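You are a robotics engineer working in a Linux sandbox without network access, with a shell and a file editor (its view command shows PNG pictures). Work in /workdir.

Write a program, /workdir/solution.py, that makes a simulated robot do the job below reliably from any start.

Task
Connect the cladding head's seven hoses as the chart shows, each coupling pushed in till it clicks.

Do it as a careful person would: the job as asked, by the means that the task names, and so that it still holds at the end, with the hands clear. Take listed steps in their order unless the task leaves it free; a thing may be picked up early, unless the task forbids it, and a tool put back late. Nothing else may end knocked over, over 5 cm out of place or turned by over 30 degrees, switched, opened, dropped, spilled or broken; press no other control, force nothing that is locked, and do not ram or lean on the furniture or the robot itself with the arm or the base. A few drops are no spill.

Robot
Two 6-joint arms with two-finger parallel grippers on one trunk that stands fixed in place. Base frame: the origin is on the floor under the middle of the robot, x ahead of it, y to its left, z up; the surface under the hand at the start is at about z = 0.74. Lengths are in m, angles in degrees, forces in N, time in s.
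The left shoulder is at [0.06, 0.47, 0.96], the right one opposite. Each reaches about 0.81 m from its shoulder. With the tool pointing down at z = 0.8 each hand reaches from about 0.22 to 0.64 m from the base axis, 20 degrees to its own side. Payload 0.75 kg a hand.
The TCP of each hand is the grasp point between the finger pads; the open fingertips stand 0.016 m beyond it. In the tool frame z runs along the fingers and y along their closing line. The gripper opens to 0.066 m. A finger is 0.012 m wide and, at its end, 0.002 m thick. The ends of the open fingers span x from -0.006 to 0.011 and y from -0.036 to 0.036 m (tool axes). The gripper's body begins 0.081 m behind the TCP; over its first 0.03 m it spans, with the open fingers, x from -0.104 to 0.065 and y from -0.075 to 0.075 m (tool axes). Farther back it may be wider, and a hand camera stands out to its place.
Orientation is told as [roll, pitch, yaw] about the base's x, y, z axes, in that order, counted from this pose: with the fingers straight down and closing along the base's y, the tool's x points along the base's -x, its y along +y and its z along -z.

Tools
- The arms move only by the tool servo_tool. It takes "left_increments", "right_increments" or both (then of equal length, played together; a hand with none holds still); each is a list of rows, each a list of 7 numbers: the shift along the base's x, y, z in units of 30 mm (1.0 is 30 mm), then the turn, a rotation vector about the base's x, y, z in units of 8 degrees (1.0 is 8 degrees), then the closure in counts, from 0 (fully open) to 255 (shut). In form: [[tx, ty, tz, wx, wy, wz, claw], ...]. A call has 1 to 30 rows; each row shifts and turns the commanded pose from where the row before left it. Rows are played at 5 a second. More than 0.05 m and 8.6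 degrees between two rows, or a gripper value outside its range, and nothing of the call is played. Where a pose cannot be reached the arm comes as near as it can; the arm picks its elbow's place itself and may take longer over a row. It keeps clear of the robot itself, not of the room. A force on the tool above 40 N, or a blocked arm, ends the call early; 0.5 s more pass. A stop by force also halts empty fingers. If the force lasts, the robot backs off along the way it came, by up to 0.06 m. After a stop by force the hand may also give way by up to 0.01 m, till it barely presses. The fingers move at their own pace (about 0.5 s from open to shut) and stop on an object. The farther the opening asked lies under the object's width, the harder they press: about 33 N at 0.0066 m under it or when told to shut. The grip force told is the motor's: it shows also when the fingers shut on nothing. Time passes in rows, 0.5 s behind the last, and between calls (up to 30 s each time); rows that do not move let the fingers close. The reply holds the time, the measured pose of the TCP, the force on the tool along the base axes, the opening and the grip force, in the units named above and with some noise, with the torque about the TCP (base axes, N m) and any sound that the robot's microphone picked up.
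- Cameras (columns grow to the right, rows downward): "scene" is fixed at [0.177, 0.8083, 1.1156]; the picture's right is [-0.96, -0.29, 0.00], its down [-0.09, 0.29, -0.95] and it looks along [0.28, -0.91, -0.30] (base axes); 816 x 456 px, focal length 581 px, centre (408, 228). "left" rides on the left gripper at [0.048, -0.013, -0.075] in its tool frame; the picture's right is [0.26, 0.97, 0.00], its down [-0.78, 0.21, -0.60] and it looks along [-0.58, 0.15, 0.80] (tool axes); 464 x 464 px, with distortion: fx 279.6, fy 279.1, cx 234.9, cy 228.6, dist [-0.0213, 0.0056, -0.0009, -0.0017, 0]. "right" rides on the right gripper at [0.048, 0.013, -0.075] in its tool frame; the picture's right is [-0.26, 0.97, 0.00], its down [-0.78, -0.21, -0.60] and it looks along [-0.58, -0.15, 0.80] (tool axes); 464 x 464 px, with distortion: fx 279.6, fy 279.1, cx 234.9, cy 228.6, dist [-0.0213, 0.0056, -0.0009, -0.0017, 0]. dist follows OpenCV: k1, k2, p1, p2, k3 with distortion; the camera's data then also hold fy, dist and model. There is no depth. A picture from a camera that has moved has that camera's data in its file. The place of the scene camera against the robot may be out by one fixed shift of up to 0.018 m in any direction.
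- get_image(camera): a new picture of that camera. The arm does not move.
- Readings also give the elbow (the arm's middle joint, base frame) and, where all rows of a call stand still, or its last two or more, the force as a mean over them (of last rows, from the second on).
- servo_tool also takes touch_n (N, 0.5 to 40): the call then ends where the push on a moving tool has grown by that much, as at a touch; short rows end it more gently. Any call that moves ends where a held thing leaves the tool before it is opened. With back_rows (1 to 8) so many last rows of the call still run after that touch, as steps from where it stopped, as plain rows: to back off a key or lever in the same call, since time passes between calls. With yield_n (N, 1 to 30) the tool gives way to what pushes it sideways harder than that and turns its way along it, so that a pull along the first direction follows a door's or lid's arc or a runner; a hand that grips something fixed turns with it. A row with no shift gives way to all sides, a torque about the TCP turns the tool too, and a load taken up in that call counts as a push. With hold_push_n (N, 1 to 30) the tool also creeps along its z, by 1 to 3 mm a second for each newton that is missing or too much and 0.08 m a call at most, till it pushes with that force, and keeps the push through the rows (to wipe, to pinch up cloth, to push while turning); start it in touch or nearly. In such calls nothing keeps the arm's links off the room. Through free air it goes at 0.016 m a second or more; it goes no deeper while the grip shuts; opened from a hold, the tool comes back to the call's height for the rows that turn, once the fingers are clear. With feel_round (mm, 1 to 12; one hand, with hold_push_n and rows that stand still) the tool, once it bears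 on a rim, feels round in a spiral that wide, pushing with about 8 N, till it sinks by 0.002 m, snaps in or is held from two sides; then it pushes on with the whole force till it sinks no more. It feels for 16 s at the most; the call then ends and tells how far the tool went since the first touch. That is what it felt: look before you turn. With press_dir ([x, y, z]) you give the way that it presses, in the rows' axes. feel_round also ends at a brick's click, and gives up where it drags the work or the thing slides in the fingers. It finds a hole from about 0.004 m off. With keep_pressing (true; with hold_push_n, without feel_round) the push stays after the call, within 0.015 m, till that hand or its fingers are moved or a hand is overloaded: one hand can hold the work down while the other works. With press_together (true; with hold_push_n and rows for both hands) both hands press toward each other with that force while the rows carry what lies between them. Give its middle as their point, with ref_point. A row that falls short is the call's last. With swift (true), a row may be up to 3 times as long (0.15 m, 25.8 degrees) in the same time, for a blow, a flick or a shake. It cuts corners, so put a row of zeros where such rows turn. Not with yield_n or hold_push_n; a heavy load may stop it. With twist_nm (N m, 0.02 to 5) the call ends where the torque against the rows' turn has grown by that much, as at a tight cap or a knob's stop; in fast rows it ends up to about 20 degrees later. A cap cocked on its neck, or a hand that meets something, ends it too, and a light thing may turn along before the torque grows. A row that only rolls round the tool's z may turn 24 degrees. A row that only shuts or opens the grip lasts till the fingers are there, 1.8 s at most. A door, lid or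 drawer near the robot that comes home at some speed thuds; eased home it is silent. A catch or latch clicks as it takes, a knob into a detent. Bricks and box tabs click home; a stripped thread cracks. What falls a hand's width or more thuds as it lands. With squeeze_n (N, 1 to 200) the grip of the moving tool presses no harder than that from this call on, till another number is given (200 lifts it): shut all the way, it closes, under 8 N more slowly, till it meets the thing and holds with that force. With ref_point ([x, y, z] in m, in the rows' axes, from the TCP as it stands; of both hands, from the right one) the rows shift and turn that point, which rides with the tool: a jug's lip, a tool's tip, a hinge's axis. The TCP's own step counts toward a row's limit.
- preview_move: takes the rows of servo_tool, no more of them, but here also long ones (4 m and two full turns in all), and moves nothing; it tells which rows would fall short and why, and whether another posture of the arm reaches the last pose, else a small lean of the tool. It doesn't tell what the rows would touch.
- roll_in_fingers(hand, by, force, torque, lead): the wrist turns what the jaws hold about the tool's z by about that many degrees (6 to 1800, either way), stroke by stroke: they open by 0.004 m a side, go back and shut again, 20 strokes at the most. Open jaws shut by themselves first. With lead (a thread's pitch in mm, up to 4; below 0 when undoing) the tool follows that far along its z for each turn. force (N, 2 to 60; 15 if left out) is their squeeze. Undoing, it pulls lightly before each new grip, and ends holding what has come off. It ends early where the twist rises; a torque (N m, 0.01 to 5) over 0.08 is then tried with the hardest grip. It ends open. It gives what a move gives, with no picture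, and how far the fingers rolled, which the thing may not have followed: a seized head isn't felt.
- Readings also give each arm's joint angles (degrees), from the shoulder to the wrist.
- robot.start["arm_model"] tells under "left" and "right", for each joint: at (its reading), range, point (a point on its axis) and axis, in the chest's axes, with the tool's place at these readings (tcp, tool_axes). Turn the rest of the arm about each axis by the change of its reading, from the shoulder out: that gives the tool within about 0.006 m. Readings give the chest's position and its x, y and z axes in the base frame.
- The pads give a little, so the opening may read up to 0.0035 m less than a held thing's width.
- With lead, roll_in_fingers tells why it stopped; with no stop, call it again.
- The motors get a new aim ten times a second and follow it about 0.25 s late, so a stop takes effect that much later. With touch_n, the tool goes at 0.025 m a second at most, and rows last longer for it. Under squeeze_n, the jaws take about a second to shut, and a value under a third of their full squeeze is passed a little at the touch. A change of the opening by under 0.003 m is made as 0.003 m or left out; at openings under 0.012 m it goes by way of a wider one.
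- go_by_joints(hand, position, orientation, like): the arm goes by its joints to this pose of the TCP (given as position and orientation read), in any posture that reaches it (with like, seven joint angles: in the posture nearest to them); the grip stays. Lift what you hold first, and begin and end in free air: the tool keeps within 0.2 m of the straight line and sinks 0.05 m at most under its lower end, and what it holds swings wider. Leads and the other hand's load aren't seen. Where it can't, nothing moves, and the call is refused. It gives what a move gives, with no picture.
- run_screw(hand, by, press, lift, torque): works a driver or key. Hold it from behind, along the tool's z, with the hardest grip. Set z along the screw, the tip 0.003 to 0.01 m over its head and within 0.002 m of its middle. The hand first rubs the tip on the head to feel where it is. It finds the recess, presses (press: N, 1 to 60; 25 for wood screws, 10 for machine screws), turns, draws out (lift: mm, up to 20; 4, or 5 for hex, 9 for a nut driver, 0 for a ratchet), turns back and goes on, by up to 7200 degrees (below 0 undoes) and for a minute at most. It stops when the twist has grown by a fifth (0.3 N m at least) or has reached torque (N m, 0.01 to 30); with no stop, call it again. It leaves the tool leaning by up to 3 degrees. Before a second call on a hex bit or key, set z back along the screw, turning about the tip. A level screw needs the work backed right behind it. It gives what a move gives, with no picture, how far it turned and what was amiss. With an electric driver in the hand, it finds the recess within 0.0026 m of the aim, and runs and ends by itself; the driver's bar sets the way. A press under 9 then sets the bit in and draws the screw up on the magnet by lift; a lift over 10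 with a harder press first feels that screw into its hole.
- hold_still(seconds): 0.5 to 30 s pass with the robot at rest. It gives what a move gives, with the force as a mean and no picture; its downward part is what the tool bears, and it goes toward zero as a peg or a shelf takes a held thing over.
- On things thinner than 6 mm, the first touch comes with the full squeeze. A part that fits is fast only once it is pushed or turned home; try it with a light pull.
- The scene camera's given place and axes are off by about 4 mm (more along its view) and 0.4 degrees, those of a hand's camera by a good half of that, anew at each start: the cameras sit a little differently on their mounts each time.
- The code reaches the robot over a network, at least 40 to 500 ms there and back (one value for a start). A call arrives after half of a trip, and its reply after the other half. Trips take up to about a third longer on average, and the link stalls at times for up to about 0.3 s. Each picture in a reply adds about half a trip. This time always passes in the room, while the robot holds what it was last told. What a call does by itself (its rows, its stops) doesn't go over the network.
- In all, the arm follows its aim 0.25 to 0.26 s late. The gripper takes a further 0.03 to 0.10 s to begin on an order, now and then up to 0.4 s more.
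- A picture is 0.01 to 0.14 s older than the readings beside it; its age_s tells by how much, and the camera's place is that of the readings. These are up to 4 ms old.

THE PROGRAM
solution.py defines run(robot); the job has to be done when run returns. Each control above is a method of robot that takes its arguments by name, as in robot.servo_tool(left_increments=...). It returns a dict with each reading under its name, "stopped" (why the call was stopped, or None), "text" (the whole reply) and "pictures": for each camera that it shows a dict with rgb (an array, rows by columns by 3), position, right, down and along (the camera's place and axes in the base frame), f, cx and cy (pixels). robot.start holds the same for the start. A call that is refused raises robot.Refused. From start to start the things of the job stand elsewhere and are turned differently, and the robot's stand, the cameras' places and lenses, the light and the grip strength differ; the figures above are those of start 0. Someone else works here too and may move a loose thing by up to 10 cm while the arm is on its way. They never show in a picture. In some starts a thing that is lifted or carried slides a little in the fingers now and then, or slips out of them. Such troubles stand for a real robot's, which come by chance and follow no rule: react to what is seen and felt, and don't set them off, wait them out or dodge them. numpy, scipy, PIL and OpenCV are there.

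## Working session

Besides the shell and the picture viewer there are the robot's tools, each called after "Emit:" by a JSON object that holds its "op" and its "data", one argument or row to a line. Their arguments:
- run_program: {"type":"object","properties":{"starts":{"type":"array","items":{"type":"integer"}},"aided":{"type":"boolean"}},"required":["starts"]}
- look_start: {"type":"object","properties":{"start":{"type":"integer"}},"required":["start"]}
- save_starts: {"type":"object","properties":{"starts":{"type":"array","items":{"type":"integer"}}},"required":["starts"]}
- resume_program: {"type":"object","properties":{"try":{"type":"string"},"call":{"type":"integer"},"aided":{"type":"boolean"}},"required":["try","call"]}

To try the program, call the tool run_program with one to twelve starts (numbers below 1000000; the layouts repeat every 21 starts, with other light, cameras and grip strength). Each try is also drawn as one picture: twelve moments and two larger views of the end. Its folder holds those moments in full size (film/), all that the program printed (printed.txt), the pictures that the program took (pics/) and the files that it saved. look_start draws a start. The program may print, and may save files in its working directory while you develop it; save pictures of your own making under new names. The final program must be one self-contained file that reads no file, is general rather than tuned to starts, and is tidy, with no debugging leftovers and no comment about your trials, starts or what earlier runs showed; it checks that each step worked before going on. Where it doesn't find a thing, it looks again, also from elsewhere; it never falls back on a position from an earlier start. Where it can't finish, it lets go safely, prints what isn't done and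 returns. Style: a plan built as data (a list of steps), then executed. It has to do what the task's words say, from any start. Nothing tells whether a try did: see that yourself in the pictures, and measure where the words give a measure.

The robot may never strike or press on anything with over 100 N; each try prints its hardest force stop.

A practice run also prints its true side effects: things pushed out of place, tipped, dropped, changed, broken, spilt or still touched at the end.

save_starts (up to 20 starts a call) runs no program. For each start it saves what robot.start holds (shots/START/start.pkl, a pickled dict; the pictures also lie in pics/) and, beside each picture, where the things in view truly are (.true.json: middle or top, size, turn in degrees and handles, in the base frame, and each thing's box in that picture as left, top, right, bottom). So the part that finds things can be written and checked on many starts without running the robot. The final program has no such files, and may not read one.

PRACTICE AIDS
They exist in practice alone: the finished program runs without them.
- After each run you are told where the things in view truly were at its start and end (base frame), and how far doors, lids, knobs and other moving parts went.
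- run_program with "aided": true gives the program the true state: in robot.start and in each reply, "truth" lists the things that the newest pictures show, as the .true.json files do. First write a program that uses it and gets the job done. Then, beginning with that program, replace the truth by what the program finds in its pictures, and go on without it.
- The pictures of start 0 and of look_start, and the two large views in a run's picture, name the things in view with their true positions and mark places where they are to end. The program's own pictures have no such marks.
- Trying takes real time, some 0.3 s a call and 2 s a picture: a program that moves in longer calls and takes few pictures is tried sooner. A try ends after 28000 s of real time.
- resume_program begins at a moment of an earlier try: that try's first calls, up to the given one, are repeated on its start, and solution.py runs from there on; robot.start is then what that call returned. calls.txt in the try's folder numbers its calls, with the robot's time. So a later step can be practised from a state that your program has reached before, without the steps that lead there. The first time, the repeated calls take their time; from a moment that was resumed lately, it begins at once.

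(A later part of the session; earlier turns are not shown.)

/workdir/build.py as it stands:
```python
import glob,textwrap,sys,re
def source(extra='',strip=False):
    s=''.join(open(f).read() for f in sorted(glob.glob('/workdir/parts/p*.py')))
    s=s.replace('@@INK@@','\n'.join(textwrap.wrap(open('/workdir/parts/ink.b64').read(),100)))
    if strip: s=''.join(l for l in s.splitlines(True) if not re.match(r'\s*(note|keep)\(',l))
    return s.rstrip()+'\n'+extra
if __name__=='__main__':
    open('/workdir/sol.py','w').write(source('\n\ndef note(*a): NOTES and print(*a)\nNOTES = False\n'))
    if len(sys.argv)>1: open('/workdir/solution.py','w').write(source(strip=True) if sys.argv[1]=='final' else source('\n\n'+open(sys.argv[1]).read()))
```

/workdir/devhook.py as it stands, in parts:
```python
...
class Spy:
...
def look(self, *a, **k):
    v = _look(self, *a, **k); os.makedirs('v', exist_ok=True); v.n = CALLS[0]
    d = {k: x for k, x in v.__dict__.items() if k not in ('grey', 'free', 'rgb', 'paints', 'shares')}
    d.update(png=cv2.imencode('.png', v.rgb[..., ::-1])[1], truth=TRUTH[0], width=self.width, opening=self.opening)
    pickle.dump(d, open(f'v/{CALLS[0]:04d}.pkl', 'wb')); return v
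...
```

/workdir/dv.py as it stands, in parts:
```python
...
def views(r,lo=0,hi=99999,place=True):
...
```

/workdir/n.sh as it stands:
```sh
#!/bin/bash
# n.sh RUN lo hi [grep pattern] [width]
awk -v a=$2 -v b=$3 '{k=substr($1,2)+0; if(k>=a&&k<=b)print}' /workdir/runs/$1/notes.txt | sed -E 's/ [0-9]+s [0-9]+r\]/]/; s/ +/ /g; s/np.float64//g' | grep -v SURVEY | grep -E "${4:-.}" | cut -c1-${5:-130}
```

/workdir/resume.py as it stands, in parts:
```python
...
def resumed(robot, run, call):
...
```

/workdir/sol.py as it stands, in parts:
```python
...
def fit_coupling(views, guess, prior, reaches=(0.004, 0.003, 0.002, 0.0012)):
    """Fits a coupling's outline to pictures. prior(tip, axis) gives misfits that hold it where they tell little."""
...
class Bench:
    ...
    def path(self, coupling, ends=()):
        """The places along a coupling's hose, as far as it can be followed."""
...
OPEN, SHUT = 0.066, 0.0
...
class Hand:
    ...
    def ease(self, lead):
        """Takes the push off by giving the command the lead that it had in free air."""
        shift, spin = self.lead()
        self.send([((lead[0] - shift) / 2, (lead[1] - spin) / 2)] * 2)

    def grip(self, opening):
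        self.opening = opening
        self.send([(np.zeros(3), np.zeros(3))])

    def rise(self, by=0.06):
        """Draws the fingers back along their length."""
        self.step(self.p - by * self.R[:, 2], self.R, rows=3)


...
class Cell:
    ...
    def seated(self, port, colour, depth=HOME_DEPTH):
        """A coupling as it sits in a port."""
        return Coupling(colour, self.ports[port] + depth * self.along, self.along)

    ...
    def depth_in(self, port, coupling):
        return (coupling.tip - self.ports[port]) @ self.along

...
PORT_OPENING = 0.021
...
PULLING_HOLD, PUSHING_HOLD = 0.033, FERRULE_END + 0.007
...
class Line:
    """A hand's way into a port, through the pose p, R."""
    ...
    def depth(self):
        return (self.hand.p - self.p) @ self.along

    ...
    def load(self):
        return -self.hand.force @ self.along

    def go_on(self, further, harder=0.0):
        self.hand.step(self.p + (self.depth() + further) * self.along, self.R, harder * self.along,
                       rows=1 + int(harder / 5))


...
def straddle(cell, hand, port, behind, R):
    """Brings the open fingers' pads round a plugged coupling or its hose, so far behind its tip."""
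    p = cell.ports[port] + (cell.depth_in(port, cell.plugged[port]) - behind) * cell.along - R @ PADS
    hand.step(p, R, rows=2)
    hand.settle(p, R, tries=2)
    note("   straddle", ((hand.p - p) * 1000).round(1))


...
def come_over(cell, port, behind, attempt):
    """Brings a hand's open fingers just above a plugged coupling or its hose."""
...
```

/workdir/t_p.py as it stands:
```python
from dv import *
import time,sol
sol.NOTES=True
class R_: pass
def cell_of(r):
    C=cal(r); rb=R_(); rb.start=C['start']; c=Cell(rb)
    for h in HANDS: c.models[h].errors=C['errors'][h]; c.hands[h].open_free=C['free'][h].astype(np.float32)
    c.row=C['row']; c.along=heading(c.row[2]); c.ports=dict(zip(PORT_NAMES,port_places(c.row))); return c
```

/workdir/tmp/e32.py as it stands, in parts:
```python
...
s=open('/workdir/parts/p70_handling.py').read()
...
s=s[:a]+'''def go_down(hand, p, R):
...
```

```bash
cd /workdir && ./n.sh 030_start217 185 219 "" 200; sed -n 200,218p runs/030_start217/calls.txt
```

```text
[189] line D 0.028 moved [-0.1 0. -0. ] -0.1 score 0.7 hole [0.1 0.2 0.1]
[192] line D 0.013 moved [-0.1 0. -0. ] -0.0 score 0.6 hole [0. 0.2 0. ]
[195] front [-1.6 -0.6 1. ] [-3.1 -3.1 0.5]
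[197] in [ 3.6 -0.7 -0.5] [-3.5 -3. -0.7]
[198] in [ 4.4 -0.5 -0.8] [-8.6 -3.4 0.7]
[199] in [ 7.1 -0.6 -0.6] [-8.1 -3. 1.1]
[200] in [ 8.2 -0.9 -0.5] [-10.3 -2.8 -0.8]
[201] in [ 9.2 -0.5 -0.8] [-14.8 -4.9 0.5]
[202] entered? True 9.2 bare 0.5 load 14.7 feel False
[207] straddle [ 1.2 -0.1 3.1]
[208] regrip 0.0048 [-0.9 -1.1 -0.7]
[209] push [ 1.1 -0.4 0.5] [-6.9 -0.5 -0.9] spare 14.1 
[210] push [ 2.2 -1.4 -0.3] [-14.1 -4.1 1.7] spare 8.1 
[211] push [ 3.7 -0.1 -0.1] [-18.9 -4. 0.9] spare 4.7 
[212] >> None ['heard: snap']
[212] rock [ 7.2 -1.1 -5.1] [-11.2 1.8 4.2] spare 5.7 snap
[214] PLUGGED D
200 229.7 s servo_tool
201 230.6 s servo_tool
202 230.7 s get_image
203 232.0 s servo_tool
204 233.1 s servo_tool
205 234.1 s servo_tool
206 234.9 s servo_tool
207 235.8 s servo_tool
208 236.8 s servo_tool
209 237.9 s servo_tool
210 238.9 s servo_tool
211 239.7 s servo_tool
212 242.8 s servo_tool
213 243.8 s servo_tool
214 244.9 s servo_tool
215 246.1 s servo_tool
216 248.4 s servo_tool
217 248.6 s get_image
218 250.4 s servo_tool
```

```bash
cd /workdir && cat exp9.py && cat > exp10.py <<'E'
exec(open('/workdir/devhook.py').read())
exec(open('/workdir/resume.py').read())
MODE = 'pull'
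def where(cell, hand, port):
    hand.look()
    y = cell.ports[port][1]
    print(port, [o['centre'] for o in TRUTH[0] if 'coupling' in o['name'] and abs(o['centre'][1] - y) < 0.012 and o['centre'][0] > 0.49], cell.heard)
def run(robot):
    cell, plan = resumed(Spy(robot), '030_start217', 216)
    port = 'D'
    if MODE == 'push':
        hand = come_over(cell, port, PUSHING_HOLD, 0); R = hand.R
        where(cell, hand, port)
        straddle(cell, hand, port, PUSHING_HOLD, R); hand.grip(SHUT)
        line, lead = Line(hand, hand.p, R, cell.along), hand.lead()
        for _ in range(4):
            line.go_on(0.0005, 4.0); print('push', round(line.depth() * 1000, 1), round(line.load(), 1)); where(cell, hand, port)
        hand.ease(lead); hand.grip(PORT_OPENING); where(cell, hand, port); hand.rise(); where(cell, hand, port)
    hand = come_over(cell, port, PULLING_HOLD, 0)
    where(cell, hand, port)
    straddle(cell, hand, port, PULLING_HOLD, hand.R); hand.grip(SHUT)
    line = Line(hand, hand.p, hand.R, -cell.along)
    for _ in range(12):
        line.go_on(0.0005, 2.5); print('pull', round(line.depth() * 1000, 1), round(line.load(), 1)); where(cell, hand, port)
        if line.depth() > 0.015 or hand.stopped: break
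E
python3 build.py exp10.py
```

```text
exec(open('/workdir/devhook.py').read()); exec(open('/workdir/resume.py').read())
def run(robot):
    cell = resumed(Spy(robot), '014_start2', 76); hand = cell.hands['left']; along = cell.along; M = hand.model
    p, R, lead = hand.p, hand.R, hand.lead()
    tau = lambda: (M.jacobian(hand.q)[:3, 0] @ hand.force)
    def say(t):
        print(t, ((hand.p - p) * 1000).round(1), hand.force, 'tau1', tau().round(1), 'lag', np.degrees(M.solve(*hand.aim, hand.q) - hand.q).round(1), hand.heard, str(hand.stopped)[:70], hand.width)
    def wiggle(shift, spin, cycles=2):
        qa = M.solve(*hand.aim, hand.q); pad = hand.p + hand.R @ [0.0034, 0, 0.0095]
        dq = hand.posture(pad + shift + turn(spin) @ (hand.p - pad), turn(spin) @ hand.R, hand.q) - hand.posture(hand.p, hand.R, hand.q)
        poses = [M.chain(qa + s * (dq + np.clip(4 * dq, -SLACK, SLACK))) for s in [0] + [1, 1, -1, -1] * cycles + [0]]
        hand.send([(b[0] - a[0], turn_of(b[1] @ a[1].T)) for a, b in zip(poses, poses[1:])])
        return dq
    for _ in range(1): cell.press_on(hand, p, R, 0.0005, 6.0)
    say('pre'); N = np.zeros(3); side = np.cross(UP, along)
    for want in np.arange(4, 7.2, 0.5):
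        lag = abs(np.degrees(M.solve(*hand.aim, hand.q) - hand.q)[0])
        cell.press_on(hand, p, R, 0.0, (want - lag) * 2.5); say('pre')
        dq = wiggle(N, 0.12 * along); say('roll')
        if hand.stopped or 'snap' in hand.heard: break
    print(np.degrees(dq))
```

Emit:
{"op": "resume_program", "data": {
  "try": "030_start217",
  "call": 216,
  "aided": true
}}

```text
start 217: the program ran to its end; ended at 264 s after 22 calls; force stops 0; side effects: hs white b is still touched; picture: runs/032_start217/film.png
truly, at the start (base frame, m): white hose middle [0.422, 0.346, 0.744]; white hose coupling middle [0.54, 0.301, 0.747], turned -123.0 degrees; white hose coupling middle [0.511, 0.256, 0.747], turned -123.0 degrees; white hose middle [0.264, 0.073, 0.744]; white hose coupling middle [0.39, 0.061, 0.747], turned -108.0 degrees; white hose coupling middle [0.373, 0.009, 0.747], turned -108.0 degrees; white hose middle [0.362, -0.121, 0.745]; white hose coupling middle [0.476, -0.086, 0.747], turned -89.0 degrees; white hose coupling middle [0.491, -0.13, 0.747], turned -83.0 degrees; white hose middle [0.359, -0.358, 0.744]; white hose coupling middle [0.465, -0.297, 0.747], turned -66.0 degrees; white hose coupling middle [0.486, -0.347, 0.747], turned -66.0 degrees; blue hose middle [0.302, -0.203, 0.744]; blue hose coupling middle [0.419, -0.156, 0.747], turned -81.0 degrees; blue hose coupling middle [0.428, -0.21, 0.747], turned -81.0 degrees; red hose middle [0.319, -0.468, 0.744]
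truly, at the end (base frame, m): white hose middle [0.422, 0.346, 0.744]; white hose coupling middle [0.54, 0.301, 0.747], turned -123.0 degrees; white hose coupling middle [0.511, 0.256, 0.747], turned -123.0 degrees; white hose middle [0.264, 0.073, 0.744]; white hose coupling middle [0.39, 0.061, 0.747], turned -108.0 degrees; white hose coupling middle [0.373, 0.01, 0.747], turned -108.0 degrees; white hose middle [0.311, -0.068, 0.749]; white hose coupling middle [0.259, 0.075, 0.747], turned 4.0 degrees; white hose coupling middle [0.468, -0.043, 0.774], turned -83.0 degrees; white hose middle [0.359, -0.358, 0.744]; white hose coupling middle [0.465, -0.297, 0.747], turned -66.0 degrees; white hose coupling middle [0.486, -0.347, 0.747], turned -66.0 degrees; blue hose middle [0.302, -0.203, 0.744]; blue hose coupling middle [0.419, -0.156, 0.747], turned -81.0 degrees; blue hose coupling middle [0.428, -0.21, 0.747], turned -81.0 degrees; red hose middle [0.319, -0.468, 0.744]
D [[0.531, -0.1, 0.777]] set()
pull -0.1 0.7
D [[0.531, -0.1, 0.777]] set()
pull -0.1 2.7
D [[0.531, -0.1, 0.777]] set()
pull 0.0 10.2
D [[0.531, -0.1, 0.777]] set()
pull 0.1 13.0
D [[0.531, -0.1, 0.777]] set()
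pull 0.1 14.7
D [[0.531, -0.1, 0.778]] set()
pull 0.2 18.5
D [[0.531, -0.1, 0.777]] set()
pull 0.4 18.1
D [[0.531, -0.1, 0.777]] set()
pull 26.3 0.0
D [] {'pop'}
```

```bash
cd /workdir && sed -i "s/MODE = 'pull'/MODE = 'push'/" exp10.py && python3 build.py exp10.py
```

```text
(no output)
```

Emit:
{"op": "resume_program", "data": {
  "try": "030_start217",
  "call": 216,
  "aided": true
}}

```text
start 217: the program ran to its end; ended at 285 s after 53 calls; force stops 0; side effects: hs white b is still touched; picture: runs/033_start217/film.png
truly, at the start (base frame, m): white hose middle [0.422, 0.346, 0.744]; white hose coupling middle [0.54, 0.301, 0.747], turned -123.0 degrees; white hose coupling middle [0.511, 0.256, 0.747], turned -123.0 degrees; white hose middle [0.264, 0.073, 0.744]; white hose coupling middle [0.39, 0.061, 0.747], turned -108.0 degrees; white hose coupling middle [0.373, 0.009, 0.747], turned -108.0 degrees; white hose middle [0.362, -0.121, 0.745]; white hose coupling middle [0.476, -0.086, 0.747], turned -89.0 degrees; white hose coupling middle [0.491, -0.13, 0.747], turned -83.0 degrees; white hose middle [0.359, -0.358, 0.744]; white hose coupling middle [0.465, -0.297, 0.747], turned -66.0 degrees; white hose coupling middle [0.486, -0.347, 0.747], turned -66.0 degrees; blue hose middle [0.302, -0.203, 0.744]; blue hose coupling middle [0.419, -0.156, 0.747], turned -81.0 degrees; blue hose coupling middle [0.428, -0.21, 0.747], turned -81.0 degrees; red hose middle [0.319, -0.468, 0.744]
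truly, at the end (base frame, m): white hose middle [0.422, 0.346, 0.744]; white hose coupling middle [0.54, 0.301, 0.747], turned -123.0 degrees; white hose coupling middle [0.511, 0.256, 0.747], turned -123.0 degrees; white hose middle [0.264, 0.073, 0.744]; white hose coupling middle [0.39, 0.061, 0.747], turned -108.0 degrees; white hose coupling middle [0.373, 0.01, 0.747], turned -108.0 degrees; white hose middle [0.349, -0.08, 0.753]; white hose coupling middle [0.25, 0.072, 0.747], turned 24.0 degrees; white hose coupling middle [0.529, -0.1, 0.777], turned -91.0 degrees; white hose middle [0.359, -0.358, 0.744]; white hose coupling middle [0.465, -0.297, 0.747], turned -66.0 degrees; white hose coupling middle [0.486, -0.347, 0.747], turned -66.0 degrees; blue hose middle [0.302, -0.203, 0.744]; blue hose coupling middle [0.419, -0.156, 0.747], turned -81.0 degrees; blue hose coupling middle [0.428, -0.21, 0.747], turned -81.0 degrees; red hose middle [0.319, -0.468, 0.744]
D [[0.531, -0.1, 0.777]] set()
push 1.2 2.0
D [[0.531, -0.1, 0.778]] set()
push 1.3 6.8
D [[0.531, -0.1, 0.778]] set()
push 2.9 13.1
D [[0.531, -0.1, 0.778]] set()
push 4.5 18.0
D [[0.533, -0.1, 0.778]] set()
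D [[0.533, -0.1, 0.778]] set()
D [[0.533, -0.1, 0.778]] set()
D [[0.533, -0.1, 0.778]] set()
pull -0.1 1.3
D [[0.533, -0.1, 0.778]] set()
pull 0.2 4.8
D [[0.533, -0.1, 0.778]] set()
pull 0.1 7.7
D [[0.533, -0.1, 0.778]] set()
pull 0.2 13.4
D [[0.533, -0.1, 0.778]] set()
pull 0.3 15.2
D [[0.533, -0.1, 0.778]] set()
pull 1.2 13.6
D [[0.532, -0.1, 0.778]] set()
pull 1.7 13.9
D [[0.531, -0.1, 0.778]] set()
pull 2.1 18.4
D [[0.531, -0.1, 0.778]] set()
pull 2.3 16.3
D [[0.531, -0.1, 0.778]] set()
pull 3.5 19.9
D [[0.529, -0.1, 0.778]] set()
pull 4.0 1.3
D [[0.529, -0.1, 0.778]] set()
pull 4.1 7.1
D [[0.529, -0.1, 0.777]] set()
```

```bash
cd /workdir && for d in runs/029_* runs/030_*; do echo -n "${d:5} "; grep "in port" $d/notes.txt | tail -14 | awk '{printf "%s:%s/%s ", $6,$7,substr($8,2)}'; echo; done; sed -n 1,140p parts/p40_couplings.py
```

```text
029_start1 1:14.0/.53 2:13.6/.59 3:14.6/.57 4:14.5/.59 A:13.8/.51 B:15.4/.4 C:14.9/.54 D:15.1/.46 IN:14.0/.48 OUT:13.7/.61 GAS:12.9/.54 COLD:13.2/.55 WARM:14.1/.64 ARGON:12.6/.52 
029_start10 1:14.5/.57 2:14.2/.58 3:11.4/.36 4:11.2/.37 A:11.8/.42 B:13.1/.57 C:13.8/.59 D:12.8/.61 IN:14.4/.56 OUT:14.4/.61 GAS:14.3/.54 COLD:12.1/.46 WARM:14.5/.67 ARGON:11.3/.51 
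029_start12 1:14.4/.55 2:14.5/.58 3:14.5/.58 4:14.4/.61 A:15.8/.59 B:13.2/.44 C:15.2/.52 D:13.8/.45 IN:14.6/.51 OUT:14.4/.61 GAS:14.3/.55 COLD:12.0/.47 WARM:15.4/.64 ARGON:11.5/.42 
029_start13 1:12.4/.42 2:14.8/.6 3:14.8/.58 4:14.1/.51 A:16.3/.56 B:15.7/.35 C:13.6/.47 D:14.0/.49 IN:13.3/.55 OUT:14.0/.61 GAS:13.0/.53 COLD:12.1/.48 WARM:13.4/.6 ARGON:13.6/.59 
029_start14 1:13.1/.59 2:13.3/.5 3:13.6/.56 4:13.7/.58 A:15.3/.59 B:15.1/.38 C:13.3/.45 D:13.5/.47 IN:14.0/.53 OUT:14.1/.61 GAS:14.1/.55 COLD:10.4/.46 WARM:13.9/.69 ARGON:14.8/.5 
029_start15 1:14.7/.53 2:14.0/.59 3:13.8/.54 4:13.6/.57 A:15.4/.53 B:14.8/.35 C:14.6/.55 D:13.1/.46 IN:14.8/.49 OUT:14.1/.62 GAS:15.6/.55 COLD:12.4/.47 WARM:14.4/.61 ARGON:15.2/.52 
029_start16 1:12.4/.42 2:15.0/.57 3:14.8/.54 4:14.7/.6 A:14.3/.57 B:15.7/.5 C:11.6/.47 D:14.0/.44 IN:14.3/.47 OUT:13.3/.56 GAS:14.2/.55 COLD:12.3/.51 WARM:14.3/.64 ARGON:14.9/.6 
029_start18 1:11.8/.4 2:12.0/.42 3:12.2/.44 4:14.7/.59 A:11.1/.37 B:14.6/.44 C:14.1/.48 D:15.5/.47 IN:14.2/.45 OUT:14.4/.6 GAS:14.6/.56 COLD:14.6/.47 WARM:14.2/.66 ARGON:11.7/.49 
029_start2 1:13.7/.6 2:13.3/.61 3:14.0/.57 4:14.1/.61 A:14.2/.5 B:15.2/.59 C:15.4/.5 D:15.3/.59 IN:14.5/.47 OUT:13.6/.55 GAS:15.0/.5 COLD:14.5/.42 WARM:14.4/.69 ARGON:15.3/.6 
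029_start20 1:14.1/.56 2:14.4/.54 3:14.1/.52 4:14.6/.56 A:16.0/.53 B:16.0/.56 C:15.9/.55 D:11.2/.44 IN:13.8/.37 OUT:14.9/.53 GAS:13.7/.52 COLD:11.4/.49 WARM:14.6/.67 ARGON:14.8/.61 
029_start3 1:13.9/.53 2:14.2/.58 3:13.9/.58 4:14.1/.57 A:16.2/.56 B:15.2/.53 C:15.9/.56 D:13.2/.49 IN:14.6/.46 OUT:13.6/.51 GAS:13.8/.37 COLD:13.7/.52 WARM:13.7/.62 ARGON:14.1/.61 
029_start5 1:12.2/.42 2:15.1/.59 3:11.8/.37 4:14.3/.55 A:11.5/.43 B:14.9/.48 C:13.6/.6 D:13.5/.62 IN:14.2/.55 OUT:14.5/.61 GAS:14.3/.54 COLD:14.0/.48 WARM:15.2/.54 ARGON:15.5/.51 
030_start210 1:11.3/.41 2:14.5/.58 3:14.7/.58 4:14.5/.55 A:11.4/.42 B:12.0/.44 C:15.5/.46 D:16.1/.53 IN:12.6/.61 OUT:13.6/.63 GAS:13.9/.54 COLD:14.1/.5 WARM:14.4/.62 ARGON:15.2/.52 
030_start211 1:14.0/.58 2:14.2/.58 3:14.6/.6 4:14.7/.6 A:16.1/.57 B:12.0/.42 C:14.5/.48 D:14.0/.49 IN:12.9/.52 OUT:13.8/.61 GAS:14.0/.53 COLD:11.5/.47 WARM:14.1/.64 ARGON:14.3/.59 
030_start213 1:14.4/.54 2:13.9/.55 3:14.1/.57 4:14.2/.6 A:15.6/.53 B:15.1/.56 C:15.9/.56 D:15.1/.55 IN:15.0/.47 OUT:13.6/.49 GAS:12.5/.38 COLD:14.0/.49 WARM:11.6/.49 ARGON:14.5/.56 
030_start214 1:14.2/.59 2:14.0/.58 3:14.0/.6 4:14.2/.6 A:12.8/.55 B:15.6/.56 C:13.7/.5 D:15.3/.43 IN:14.5/.46 OUT:14.0/.61 GAS:14.4/.5 COLD:14.1/.48 WARM:14.0/.64 ARGON:14.7/.58 
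030_start216 1:14.1/.46 2:14.1/.57 3:14.6/.55 4:14.4/.51 A:15.3/.54 B:16.2/.44 C:13.2/.5 D:13.7/.55 IN:14.0/.57 OUT:14.6/.59 GAS:14.2/.53 COLD:14.2/.44 WARM:14.9/.6 ARGON:15.1/.51 
030_start217 1:14.2/.5 2:13.9/.58 3:11.2/.39 4:14.2/.34 A:14.1/.46 B:16.3/.59 C:12.9/.6 D:12.2/.59 IN:14.2/.56 OUT:14.2/.61 GAS:14.1/.53 COLD:13.8/.47 WARM:15.0/.68 ARGON:15.4/.54 
030_start218 1:14.5/.48 2:13.9/.5 3:14.7/.45 4:14.0/.54 A:15.1/.59 B:15.6/.56 C:14.2/.49 D:14.6/.47 IN:14.1/.5 OUT:13.3/.61 GAS:14.2/.51 COLD:14.6/.45 WARM:14.0/.66 ARGON:15.2/.54 
030_start219 1:11.9/.45 2:14.4/.6 3:14.3/.61 4:14.7/.62 A:14.3/.59 B:12.4/.38 C:11.6/.41 D:12.9/.45 IN:13.9/.44 OUT:13.0/.59 GAS:13.5/.53 COLD:10.9/.44 WARM:13.8/.63 ARGON:13.9/.6 
030_start220 1:14.7/.57 2:12.0/.43 3:12.1/.41 4:15.1/.57 A:15.2/.46 B:13.8/.5 C:13.8/.6 D:13.6/.57 IN:14.3/.57 OUT:14.5/.62 GAS:14.7/.51 COLD:14.8/.39 WARM:14.4/.69 ARGON:15.1/.58 
030_start221 1:14.3/.55 2:14.5/.59 3:11.6/.43 4:14.8/.6 A:16.8/.59 B:14.7/.44 C:14.5/.52 D:15.1/.46 IN:14.6/.51 OUT:14.3/.57 GAS:14.6/.53 COLD:14.4/.47 WARM:15.1/.7 ARGON:12.0/.55 
030_start227 1:13.9/.54 2:14.2/.58 3:11.5/.48 4:11.4/.43 A:16.3/.56 B:14.7/.52 C:11.7/.43 D:14.8/.47 IN:13.7/.54 OUT:13.7/.6 GAS:13.2/.55 COLD:14.1/.4 WARM:13.8/.66 ARGON:15.0/.51 
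030_start229 1:13.0/.61 2:13.3/.59 3:14.1/.54 4:14.1/.59 A:15.3/.5 B:15.4/.56 C:13.7/.5 D:15.0/.59 IN:14.2/.51 OUT:12.0/.61 GAS:15.1/.47 COLD:14.4/.47 WARM:14.1/.68 ARGON:15.5/.5 
# ---------------------------------------------------------------- the couplings

COLOURS = ("white", "red", "green", "blue")
# A coupling's parts, from its tip backward, and the height of its axis when it lies on the bench.
NIPPLE_END, MIDDLE, BODY_END, FERRULE_END = 0.014, 0.028, 0.0415, 0.0485
LYING_Z = 0.7472
# The share of its outline that pictures have to show for a coupling to be trusted.
TRUSTED = 0.48


def paints(view):
    """Maps of how brass, white, red, green and blue each pixel is, with the bench's grey as 1."""
    if view.paints is None:
        rgb = view.rgb.astype(np.float32)
        x, y = np.mgrid[0.24:0.53:0.004, -0.55:0.55:0.004]
        uv = view.project(np.stack([x, y, np.full_like(x, TABLE_Z)], -1))
        seen = sample(rgb, uv)[sample(view.free, uv) > 0.99]
        seen = seen if len(seen) > 100 else rgb[:140].reshape(-1, 3)
        seen = seen[seen.sum(1) > 0.3 * np.percentile(seen.sum(1), 90)]
        cast = np.median(seen / np.maximum(seen.mean(1, keepdims=True), 1), 0)
        r, g, b = np.moveaxis(rgb / (cast * np.median(seen.mean(1))), -1, 0)
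        brass = np.minimum(r, g) - b
        view.paints = {"brass": brass, "white": np.minimum(np.minimum(r, g), b),
                       "red": r - g - 0.7 * np.maximum(brass, 0), "green": g - np.maximum(r, b),
                       "blue": b - np.maximum(r, g), "light": np.maximum(np.maximum(r, g), b)}
    return view.paints


def shares(view):
    """Maps of how surely each pixel belongs to a nipple or to a hose of each colour."""
    if view.shares is None:
        maps = paints(view)
        light = maps["light"] + 0.1
        found = {name: np.clip((maps[name] / light - low) / (high - low), 0, 1) for name, low, high in
                 (("brass", 0.1, 0.3), ("red", 0.15, 0.4), ("green", 0.1, 0.3), ("blue", 0.12, 0.35))}
        # Where a red hose crosses a green one, their colours mix to that of brass.
        red, green = (cv2.dilate(found[name], np.ones((7, 7))) for name in ("red", "green"))
        found["brass"] = found["brass"] * (1 - red * green)
        small = cv2.resize(maps["white"], None, fx=0.25, fy=0.25, interpolation=cv2.INTER_AREA)
        bench = ndimage.percentile_filter(np.where(view.free[2::4, 2::4] > 0, small, 1.0), 45, size=21)
        bench = cv2.resize(np.clip(bench, 0.6, 1.2), maps["white"].shape[::-1])
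        found["white"] = np.clip((maps["white"] / bench - 1.1) / 0.25, 0, 1)
        view.shares = {name: (share * view.free).astype(np.float32) for name, share in found.items()}
    return view.shares


@dataclass(eq=False)
class Coupling:
    colour: str
    tip: np.ndarray
    axis: np.ndarray
    score: float = 0.0  # how much of its outline the pictures showed
    nipple: float = 0.0  # the same for its nipple alone

    def at(self, behind):
        return self.tip - np.multiply.outer(behind, self.axis)

    def gap(self, other):
        """How far another coupling is from lying in this one's place."""
        return np.linalg.norm(self.at([0.007, 0.04]) - other.at([0.007, 0.04]), axis=1).max()

    def in_tool(self, p, R):
        return Coupling(self.colour, (self.tip - p) @ R, self.axis @ R, self.score, self.nipple)

    def in_base(self, p, R):
        return Coupling(self.colour, p + R @ self.tip, R @ self.axis, self.score, self.nipple)


def spot_couplings(view, z=LYING_Z):
    """The couplings in one picture, taken to lie level at a height."""
    maps = shares(view)
    spots = np.argwhere(maps["brass"] > 0.6)[:, ::-1].astype(float)
    if len(spots):
        spots = view.at_height(spots, z)
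        spots = spots[(spots[:, 0] > 0.15) & (spots[:, 0] < 0.62) & (np.linalg.norm(spots - view.p, axis=1) < 0.55)]
    if not len(spots):
        return []
    spots = spots[np.unique(np.round(spots[:, :2] / 0.0015), axis=0, return_index=True)[1]]
    yaws = np.radians(np.arange(0, 360, 7.5))
    ahead, aside = np.array([heading(yaw) for yaw in yaws]), np.array([heading(yaw + np.pi / 2) for yaw in yaws])

    def mean(name, behind, across):
        s, t = (grid.ravel() / 1000 for grid in np.meshgrid(behind, across))
        points = spots[:, None, None] + (0.006 - s)[:, None] * ahead[:, None] + t[:, None] * aside[:, None]
        return sample(maps[name], view.project(points)).mean(-1)
    nipple = (mean("brass", [2, 5, 8], [-1.5, 1.5])
              - 0.5 * mean("brass", [-4, 17], [0]) - 0.5 * mean("brass", [4], [-5.5, 5.5]))
    bodies = np.array([mean(name, [18, 24, 30, 36], [-5, 0, 5]) - 0.5 * mean(name, [20, 28, 36], [-10, 10])
                       for name in COLOURS])
    scores = np.sqrt(np.clip(nipple, 0, 1) * np.clip(bodies.max(0), 0, 1) ** 2) ** (2 / 3)
    found = []
    while scores.max() > 0.45:
        i, k = np.unravel_index(scores.argmax(), scores.shape)
        new = Coupling(COLOURS[bodies[:, i, k].argmax()], spots[i] + 0.006 * ahead[k], ahead[k], scores[i, k])
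        found.append(new)
        offset = spots - spots[i]
        scores[(np.abs(offset @ ahead[k]) < 0.012) & (np.abs(offset @ aside[k]) < 0.0055)] = 0
        scores[np.linalg.norm(spots[:, None] - 0.022 * ahead - new.at(MIDDLE), axis=-1) < 0.009] = 0
    return found


def outline(tip, axis, eye):
    """Points on a coupling's outline as seen from eye, the way outward at each, and which are the nipple's."""
    back = eye - (tip - 0.02 * axis)
    toward = unit(back - axis * (back @ axis))
    side = np.cross(axis, toward)
    points, outward, brass = [], [], []

    def flank(stations, radius, nipple):
        for s, way in itertools.product(stations, (side, -side)):
            points.append(tip - s * axis + radius * way)
            outward.append(way)
            brass.append(nipple)

    def rim(s, radius, end, angles, nipple):
        face = (eye - tip + s * axis) @ axis * end
        flatness = abs(face * (back @ toward)) / (back @ back)
        for angle in np.radians(angles):
            points.append(tip - s * axis + radius * (np.sin(angle) * side - np.sign(face) * np.cos(angle) * toward))
            outward.append(end * np.cos(angle) * axis + flatness * np.sin(angle) * side)
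            brass.append(nipple)
    hidden = np.clip(-(back @ axis) / (back @ toward) * 0.004, 0, 0.008)
    flank(np.linspace(0.0015, NIPPLE_END - 0.003 - hidden, 4), 0.0031, True)
    rim(0.0, 0.0023, 1, [-45, -22, 0, 22, 45], True)
    flank([0.018, 0.022, 0.026], 0.0073, False)
    flank([0.031, 0.035, 0.039], 0.007, False)
    rim(NIPPLE_END, 0.0064, 1, [-50, -25, 0, 25, 50], False)
    rim(BODY_END, 0.0066, -1, [-58, -48, 48, 58], False)
    return np.array(points), unit(outward), np.array(brass)


def edges(view, coupling, reach):
    """The edges in a picture next to a coupling's outline: pixel, way outward, and how clear each is."""
    points, outward, brass = outline(coupling.tip, coupling.axis, view.p)
    uv = view.project(points)
    normals = unit(view.project(points + 1e-4 * outward) - uv)
    span = max(2.5, reach * view.K[0, 0] / np.linalg.norm(coupling.tip - view.p))
    steps = np.arange(-np.ceil(span) - 1, np.ceil(span) + 1.1, 0.5)
    lines = uv[:, None] + steps[:, None] * normals[:, None]
    maps = paints(view)
```

```bash
cd /workdir && cat > tmp/snap.py <<'E'
import glob,re,sys,numpy as np,collections
rows=[]; early=0; tot=0
for d in sum([sorted(glob.glob(f'/workdir/runs/{a}_*')) for a in sys.argv[1:]],[]):
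    seq=[]
    for l in open(d+'/notes.txt'):
        if 'regrip' in l: seq=[]
        m=re.search(r'\] +(push|rock) \[(.*?)\] \[(.*?)\] spare (\S+) ?(\w*)',l)
        if m: seq.append((m[1],float(m[2].split()[0]),-float(m[3].split()[0]),float(m[4]),m[5]))
        if 'PLUGGED' in l:
            tot+=1
            if seq and seq[-1][4]=='snap': rows.append((d[-9:],l.split()[-1],seq))
            else: early+=1
            seq=[]
print(tot,'plugged; snapped before the regrip',early)
for kind in ('push','rock'):
    R=[s for _,_,s in rows if s[-1][0]==kind and len(s)>1]
    A=np.array([[max(x[2] for x in s[:-1]),s[-1][2],s[-1][3],s[-1][1]-s[-2][1]] for s in R])
    print(kind,len(R),'peak before / load after / spare after / jump\n',np.percentile(A,[0,10,50,90,100],axis=0).round(1))
print('first push',sum(len(s)==1 for _,_,s in rows))
E
python3 tmp/snap.py 029 030
```

```text
338 plugged; snapped before the regrip 0
push 129 peak before / load after / spare after / jump
 [[ 1.280e+01  1.300e+01 -7.000e-01  1.000e-01]
 [ 1.820e+01  1.870e+01  1.400e+00  1.800e+00]
 [ 2.060e+01  2.170e+01  1.080e+01  3.500e+00]
 [ 2.170e+01  2.490e+01  3.830e+01  4.700e+00]
 [ 2.200e+01  3.010e+01  1.434e+02  6.300e+00]]
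rock 209 peak before / load after / spare after / jump
 [[12.   5.5 -0.4 -2.1]
 [17.8 12.2  0.2  0.5]
 [20.8 18.2  3.2  3.5]
 [23.  21.4 20.2  4.8]
 [29.4 24.9 87.7  5.5]]
first push 0
```

```bash
cd /workdir && sed -n 140,262p parts/p40_couplings.py; grep -n "seated(" parts/*.py | cut -c1-170; cat dv.py
```

```text
    maps = paints(view)
    values = np.where(brass[:, None], sample(maps["brass"], lines), sample(maps[coupling.colour], lines))
    falls = -ndimage.gaussian_filter1d(values, 1.5, axis=1, order=1, mode="nearest") * 2
    best = np.clip((falls * np.exp(-0.7 * (steps / span) ** 2)).argmax(1), 1, len(steps) - 2)
    before, top, after = (falls[np.arange(len(uv)), best + k] for k in (-1, 0, 1))
    offsets = steps[best] + 0.5 * np.clip(0.5 * (before - after) / np.minimum(before - 2 * top + after, -1e-6), -1, 1)
    free = sample(view.free, lines[:, ::3]).min(1) > 0.99
    return uv + offsets[:, None] * normals, normals, np.clip(top / 0.08 - 0.25, 0, 1) * free, free


def fit_coupling(views, guess, prior, reaches=(0.004, 0.003, 0.002, 0.0012)):
    """Fits a coupling's outline to pictures. prior(tip, axis) gives misfits that hold it where they tell little."""
    coupling = Coupling(guess.colour, guess.tip, guess.axis)
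    for reach in reaches:
        found = [edges(view, coupling, reach) for view in views]
        side = unit(np.cross(UP, coupling.axis))
        ways = np.array([side, np.cross(coupling.axis, side)])

        def moved(x):
            axis = unit(coupling.axis + x[3:] @ ways / 25)
            return coupling.tip + x[:3] / 1000 + 0.02 * (axis - coupling.axis), axis

        def misses(x):
            return [((view.project(outline(*moved(x), view.p)[0]) - uv) * normals).sum(1)
                    for view, (uv, normals, _, _) in zip(views, found)]

        def misfits(x):
            return np.r_[np.concatenate(misses(x)), prior(*moved(x))]
        start = misfits(np.zeros(5))
        J = np.array([(misfits(0.05 * step) - start) / 0.05 for step in np.eye(5)]).T
        clear = np.concatenate([item[2] for item in found])
        x, slack = np.zeros(5), max(0.6, 500 * reach)
        for _ in range(6):
            left = (start + J @ x)[:len(clear)]
            weights = np.r_[clear / (1 + (left / slack) ** 2) ** 2, np.ones(len(start) - len(clear))]
            x = -np.linalg.solve(J.T * weights @ J + 0.02 * np.eye(5), J.T * weights @ start)
        coupling = Coupling(guess.colour, *moved(x))
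    seen, shown = np.concatenate([item[3] for item in found]), clear * (np.abs(left) < 1.3)
    brass = np.tile(outline(coupling.tip, coupling.axis, views[0].p)[2], len(views))
    coupling.score = float(shown.sum() / max(seen.sum(), 0.6 * len(found[0][3])))
    coupling.nipple = float(shown[brass].mean())
    return coupling


def lying(z=LYING_Z, slope=0.0, spread=0.0015):
    """A prior for the height of a coupling's middle and for its slope."""
    return lambda tip, axis: np.array([tip[2] - MIDDLE * axis[2] - z, (axis[2] - slope) / 27]) / spread


def lying_like(coupling, spread):
    return lying(coupling.at(MIDDLE)[2], coupling.axis[2], spread)


def seen_twice(sight, other):
    """The coupling that two sights (coupling, view) show if it lies on top of something, or None."""
    (a, first), (b, second) = sight, other
    if first is second or a.colour != b.colour or a.axis @ b.axis < 0.7 or a.gap(b) > 0.06:
        return None
    places = []
    for behind in (0.005, 0.035):
        rays = unit([a.at(behind) - first.p, b.at(behind) - second.p])
        lengths = np.linalg.lstsq(rays.T * [1, -1], second.p - first.p, rcond=None)[0]
        near = np.array([first.p, second.p]) + lengths[:, None] * rays
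        if np.linalg.norm(near[0] - near[1]) > 0.006 or not TABLE_Z < near[0, 2] < TABLE_Z + 0.07:
            return None
        places.append(near.mean(0))
    axis = unit(places[0] - places[1])
    guess = Coupling(a.colour, places[0] + 0.005 * axis, axis)
    found = fit_coupling([first, second], guess, lying_like(guess, 0.01))
    return found if found.score > TRUSTED and abs(found.axis[2]) < 0.87 else None


def find_couplings(views, possible):
    """The loose couplings in some pictures. possible(coupling) tells where one can lie."""
    sights = [(found, view) for view in views for found in spot_couplings(view) if possible(found)]
    fitted = []
    for found, view in sorted(sights, key=lambda sight: np.linalg.norm(sight[0].tip - sight[1].p) - sight[0].score):
        if all(found.gap(known) > 0.011 or known.score < TRUSTED for known, _ in fitted):
            fitted.append((fit_coupling([view], found, lying(), reaches=(0.003, 0.002)), view))
    lone = [(found, view) for found, view in fitted
            if all(other is view or sight.gap(found) > 0.006 for sight, other in sights)]
    raised = [found for pair in itertools.combinations(lone, 2) if (found := seen_twice(*pair))]
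    level = [found for found, view in fitted if found.score > 0.3 and all(
        np.linalg.norm(view.project(found.at(0.02)) - view.project(known.at(0.02))) > 7 for known in raised)]
    loose = []
    for found in sorted(raised + level, key=lambda found: -found.score):
        if all(found.gap(known) > 0.008 and np.linalg.norm(found.at(0.007) - known.at(0.007)) > 0.005
               for known in loose):
            loose.append(found)
    return loose


def bare_nipple(view, held):
    """How long a piece of a held coupling's nipple is to be seen."""
    now, step = held.in_base(*view.tool), 0.0005
    aside = unit(np.cross(now.axis, now.tip - view.p))
    strip = now.at(np.arange(-0.012, 0.03, step))[:, None] + np.arange(-14, 15)[:, None] * step * aside
    brass = cv2.blur(sample(shares(view)["brass"], view.project(strip)), (7, 3))
    return (brass.max(1) > 0.6).sum() * step


def track(view, held, touching=None):
    """Where a coupling now is in the fingers that took it as held. touching is a plane that its tip bears on."""
    normal = np.cross(held.axis, [0, 1, 0])

    def prior(tip, axis):
        now = Coupling(held.colour, tip, axis).in_tool(*view.tool)
        slide = now.at(0.03) - held.at(0.03)
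        return np.array([slide @ held.axis / 0.003, slide @ normal / (0.003 if touching else 0.001), slide[1] / 0.0001,
                         (now.axis - held.axis)[1] / 0.004, now.axis @ normal / 0.1,
                         (tip - touching[0]) @ touching[1] / 0.0005 if touching else 0.0])
    best = None
    for pivot, slide in itertools.product((0, 0.25, -0.25, 0.5, -0.5), (0, 0.006, -0.006, 0.012)):
        axis = turn([0, pivot, 0]) @ held.axis
        guess = Coupling(held.colour, held.at(0.03 - slide) + 0.03 * axis, axis)
        found = fit_coupling([view], guess.in_base(*view.tool), prior)
        if best is None or found.score + found.nipple > best.score + best.nipple + 0.08:
            best = found
        if best.score > 0.8 * held.score and best.nipple > 0.6:
            break
    return best.in_tool(*view.tool)


parts/p60_cell.py:133:    def seated(self, port, colour, depth=HOME_DEPTH):
parts/p60_cell.py:161:        found = max((fit_coupling([view], self.seated(port, colour, depth), prior)
parts/p70_handling.py:17:        body = (cell.seated(port, coupling.colour).at(np.arange(0.015, 0.07, 0.005)) - p) @ R
parts/p70_handling.py:222:            ends = [cell.seated(port, colour).at(FERRULE_END) for port in hose.ports]
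parts/p80_plugging.py:112:            cell.plugged[port] = cell.seated(port, held.colour, min(depth, STARTED_DEPTH))
parts/p90_plan.py:118:    plugged = cell.seated(next(port for port in hose.ports if port in cell.plugged), hose.colour)
parts/p90_plan.py:171:    cell.plugged[port] = cell.seated(port, hose.colour)
from sol import *
import pickle,glob
from mont import mont
np.set_printoptions(precision=4,suppress=True,linewidth=180)
def rundir(r): return sorted(glob.glob(f'/workdir/runs/{r}*'))[0] if not r.startswith('/') else r
def cal(r): return pickle.load(open(rundir(r)+'/cal.pkl','rb'))
def views(r,lo=0,hi=99999,place=True):
    C=cal(r); M={h:ArmModel(C['start'],h) for h in HANDS}; out=[]
    for h in HANDS: M[h].errors=C['errors'][h]
    for f in sorted(glob.glob(rundir(r)+'/v/*.pkl')):
        if not lo<=int(f[-8:-4])<=hi: continue
        d=pickle.load(open(f,'rb')); v=View.__new__(View); v.__dict__.update(d); v.paints=v.shares=None
        v.rgb=np.ascontiguousarray(cv2.imdecode(d['png'],1)[...,::-1]); v.grey=cv2.cvtColor(v.rgb,cv2.COLOR_RGB2GRAY).astype(np.float32)
        v.free=C['free'][v.hand].astype(np.float32) if d['opening']==OPEN else np.ones(v.grey.shape,np.float32)
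        if place: M[v.hand].place(v)
        out.append(v)
    return out
def bgr(v): 
    im=np.ascontiguousarray(v.rgb[...,::-1]).copy(); return im
def label(im,t): cv2.putText(im,str(t),(3,14),0,0.5,(0,255,255),1); return im
def log(r):
    out=[]
    with open(rundir(r)+'/log.pkl','rb') as f:
        while True:
            try: out.append(pickle.load(f))
            except EOFError: return out
COL={'white':(255,0,255),'red':(0,255,255),'green':(0,0,255),'blue':(0,255,0)}
def draw(im,v,c,scale=1,org=(0,0),col=None,r=1):
    for p in v.project(outline(c.tip,c.axis,v.p)[0]): cv2.circle(im,tuple(np.round(((p-org+0.5)*scale-0.5)*16).astype(int).tolist()),r*16,col or COL[c.colour],-1,cv2.LINE_AA,4)
    return im
def crop(v,c,half=0.04,size=240):
    uv=v.project(c.at(0.022)); h=int(half*280/np.linalg.norm(c.tip-v.p)); o=np.round(uv-h).astype(int)
    big=cv2.copyMakeBorder(bgr(v),300,300,300,300,0); im=cv2.resize(big[o[1]+300:o[1]+300+2*h,o[0]+300:o[0]+300+2*h],(size,size),interpolation=cv2.INTER_CUBIC)
    return draw(im,v,c,size/(2*h),o)
def topview(V,xs=(0.62,0.1),ys=(0.75,-0.75),px=0.002,z=0.744,power=4):
    y,x=np.meshgrid(np.arange(*ys,-px),np.arange(*xs,-px)); X=np.stack([x,y,0*x+z],-1); A=0;B=0
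    for v in V:
        uv=v.project(X); d=np.linalg.norm(X-v.p,axis=-1); c=np.clip((v.p-X)@UP/d,0,1)
        w=(sample(v.free,uv)>0.99)*(c/d**2)**power; A=A+sample(v.rgb.astype(np.float32),uv)*w[...,None]; B=B+w
    return np.ascontiguousarray((A/(B[...,None]+1e-20))[...,::-1]).astype(np.uint8)
def topix(P,xs=(0.62,0.1),ys=(0.75,-0.75),px=0.002): P=np.atleast_2d(P); return np.round(np.c_[(ys[0]-P[:,1])/px,(xs[0]-P[:,0])/px]*16).astype(np.int32)
```

```bash
cd /workdir && cat > t_dep.py <<'E'
from t_p import *
import sys,re,os
sol.NOTES=False
COLS=dict(IN='blue',COLD='blue',OUT='red',WARM='red',GAS='green',ARGON='green')
def finals():
    if os.path.exists('tmp/finals.pkl'): return pickle.load(open('tmp/finals.pkl','rb'))
    out=[]
    for d in sorted(glob.glob('runs/029_*')+glob.glob('runs/030_*')):
        r=d[5:]; L=[l for l in open(d+'/notes.txt') if 'in port' in l][-14:]
        out+=[(r,int(l.split()[0][1:]),l.split()[5]) for l in L]
    pickle.dump(out,open('tmp/finals.pkl','wb')); return out
def each(step=1):
    last=None
    F=finals(); runs=sorted({f[0] for f in F})[::step]
    for r in runs:
        full='/workdir/runs/'+r; c=cell_of(full); items=[f for f in F if f[0]==r]
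        V={v.n:v for v in views(full,items[0][1],items[-1][1])}
        for _,n,port in items: yield r,c,V[n],port,COLS.get(port,'white')
if __name__=='__main__':
    res=[]
    for r,c,v,port,col in each():
        def prior(tip, axis):
            off = tip - c.ports[port]
            return np.r_[(off - c.along * (off @ c.along)) / 0.0007, (axis - c.along) / 0.04]
        fs=[fit_coupling([v],c.seated(port,col,d),prior,reaches=(0.002,0.002,0.0012)) for d in (0.004,0.0065,0.009,0.0115,0.014,0.0165)]
        res.append((r,port,[(c.depth_in(port,f)*1000,f.score) for f in fs]))
    pickle.dump(res,open('tmp/dep.pkl','wb'))
    D={}
    for r,port,fs in res: D.setdefault(port,[]).append(max(fs,key=lambda f:f[1])[0])
    for p in D: print(p,np.sort(D[p]).round(1))
E
time python3 t_dep.py
```

```text
1 [13.  13.1 13.7 13.9 13.9 14.  14.  14.1 14.1 14.2 14.2 14.3 14.4 14.4 14.4 14.5 14.5 14.7 14.7 14.8 14.8 15.2 15.7 15.7]
2 [13.2 13.3 13.4 13.6 13.8 13.9 13.9 14.  14.  14.1 14.2 14.2 14.2 14.2 14.4 14.4 14.5 14.5 14.5 14.8 14.9 15.  15.1 15.1]
3 [13.6 13.8 13.8 14.  14.1 14.1 14.1 14.1 14.3 14.5 14.5 14.5 14.6 14.6 14.6 14.7 14.7 14.7 14.7 14.8 14.8 15.1 15.1 15.1]
4 [13.6 13.7 14.  14.1 14.1 14.1 14.1 14.2 14.2 14.2 14.3 14.4 14.4 14.5 14.5 14.5 14.6 14.6 14.7 14.7 14.7 14.7 14.8 15.1]
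A [12.8 14.1 14.2 14.3 14.3 15.2 15.3 15.3 15.3 15.4 15.6 15.8 15.8 15.9 16.  16.1 16.2 16.3 16.3 16.4 16.4 16.5 16.8 16.9]
B [13.9 14.5 14.7 15.1 15.2 15.2 15.3 15.4 15.5 15.6 15.7 15.7 15.7 16.  16.1 16.2 16.3 16.3 16.4 16.6 16.8 17.1 17.3 17.7]
C [12.5 12.9 13.2 13.4 13.6 13.6 13.8 13.8 14.1 14.6 14.9 15.2 15.3 15.3 15.4 15.9 15.9 16.  16.3 16.3 16.5 16.5 16.8 17.4]
D [12.2 12.8 12.9 13.2 13.5 13.6 13.7 14.  14.  14.  14.5 14.8 14.8 15.1 15.1 15.1 15.1 15.3 15.3 16.  16.1 16.2 16.2 16.2]
IN [12.6 12.9 13.  13.7 13.8 13.8 14.  14.  14.1 14.1 14.2 14.2 14.2 14.3 14.3 14.3 14.4 14.5 14.6 14.6 14.6 14.6 14.8 15.2]
OUT [12.2 12.9 13.4 13.6 13.6 13.6 13.6 13.7 13.7 13.7 13.8 14.  14.  14.1 14.1 14.2 14.3 14.3 14.3 14.4 14.5 14.5 14.5 14.9]
GAS [12.5 13.  13.  13.1 13.5 13.7 13.9 13.9 14.1 14.1 14.1 14.2 14.2 14.3 14.3 14.3 14.3 14.4 14.6 14.6 14.7 15.  15.1 15.6]
COLD [10.4 10.9 11.1 11.4 11.5 12.  12.1 12.2 12.3 12.4 13.3 13.7 14.  14.  14.  14.1 14.2 14.4 14.4 14.5 14.6 14.7 14.7 14.7]
WARM [13.3 13.8 13.8 13.9 13.9 14.  14.  14.  14.1 14.1 14.2 14.3 14.3 14.3 14.3 14.4 14.4 14.5 14.5 14.6 14.7 14.8 15.  15.3]
ARGON [11.3 12.6 13.6 13.9 14.1 14.4 14.5 14.5 14.8 14.8 14.9 15.  15.1 15.1 15.2 15.2 15.2 15.3 15.4 15.5 15.5 15.6 15.7 16. ]
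real	0m28.622s
user	0m27.807s
sys	0m0.492s
```

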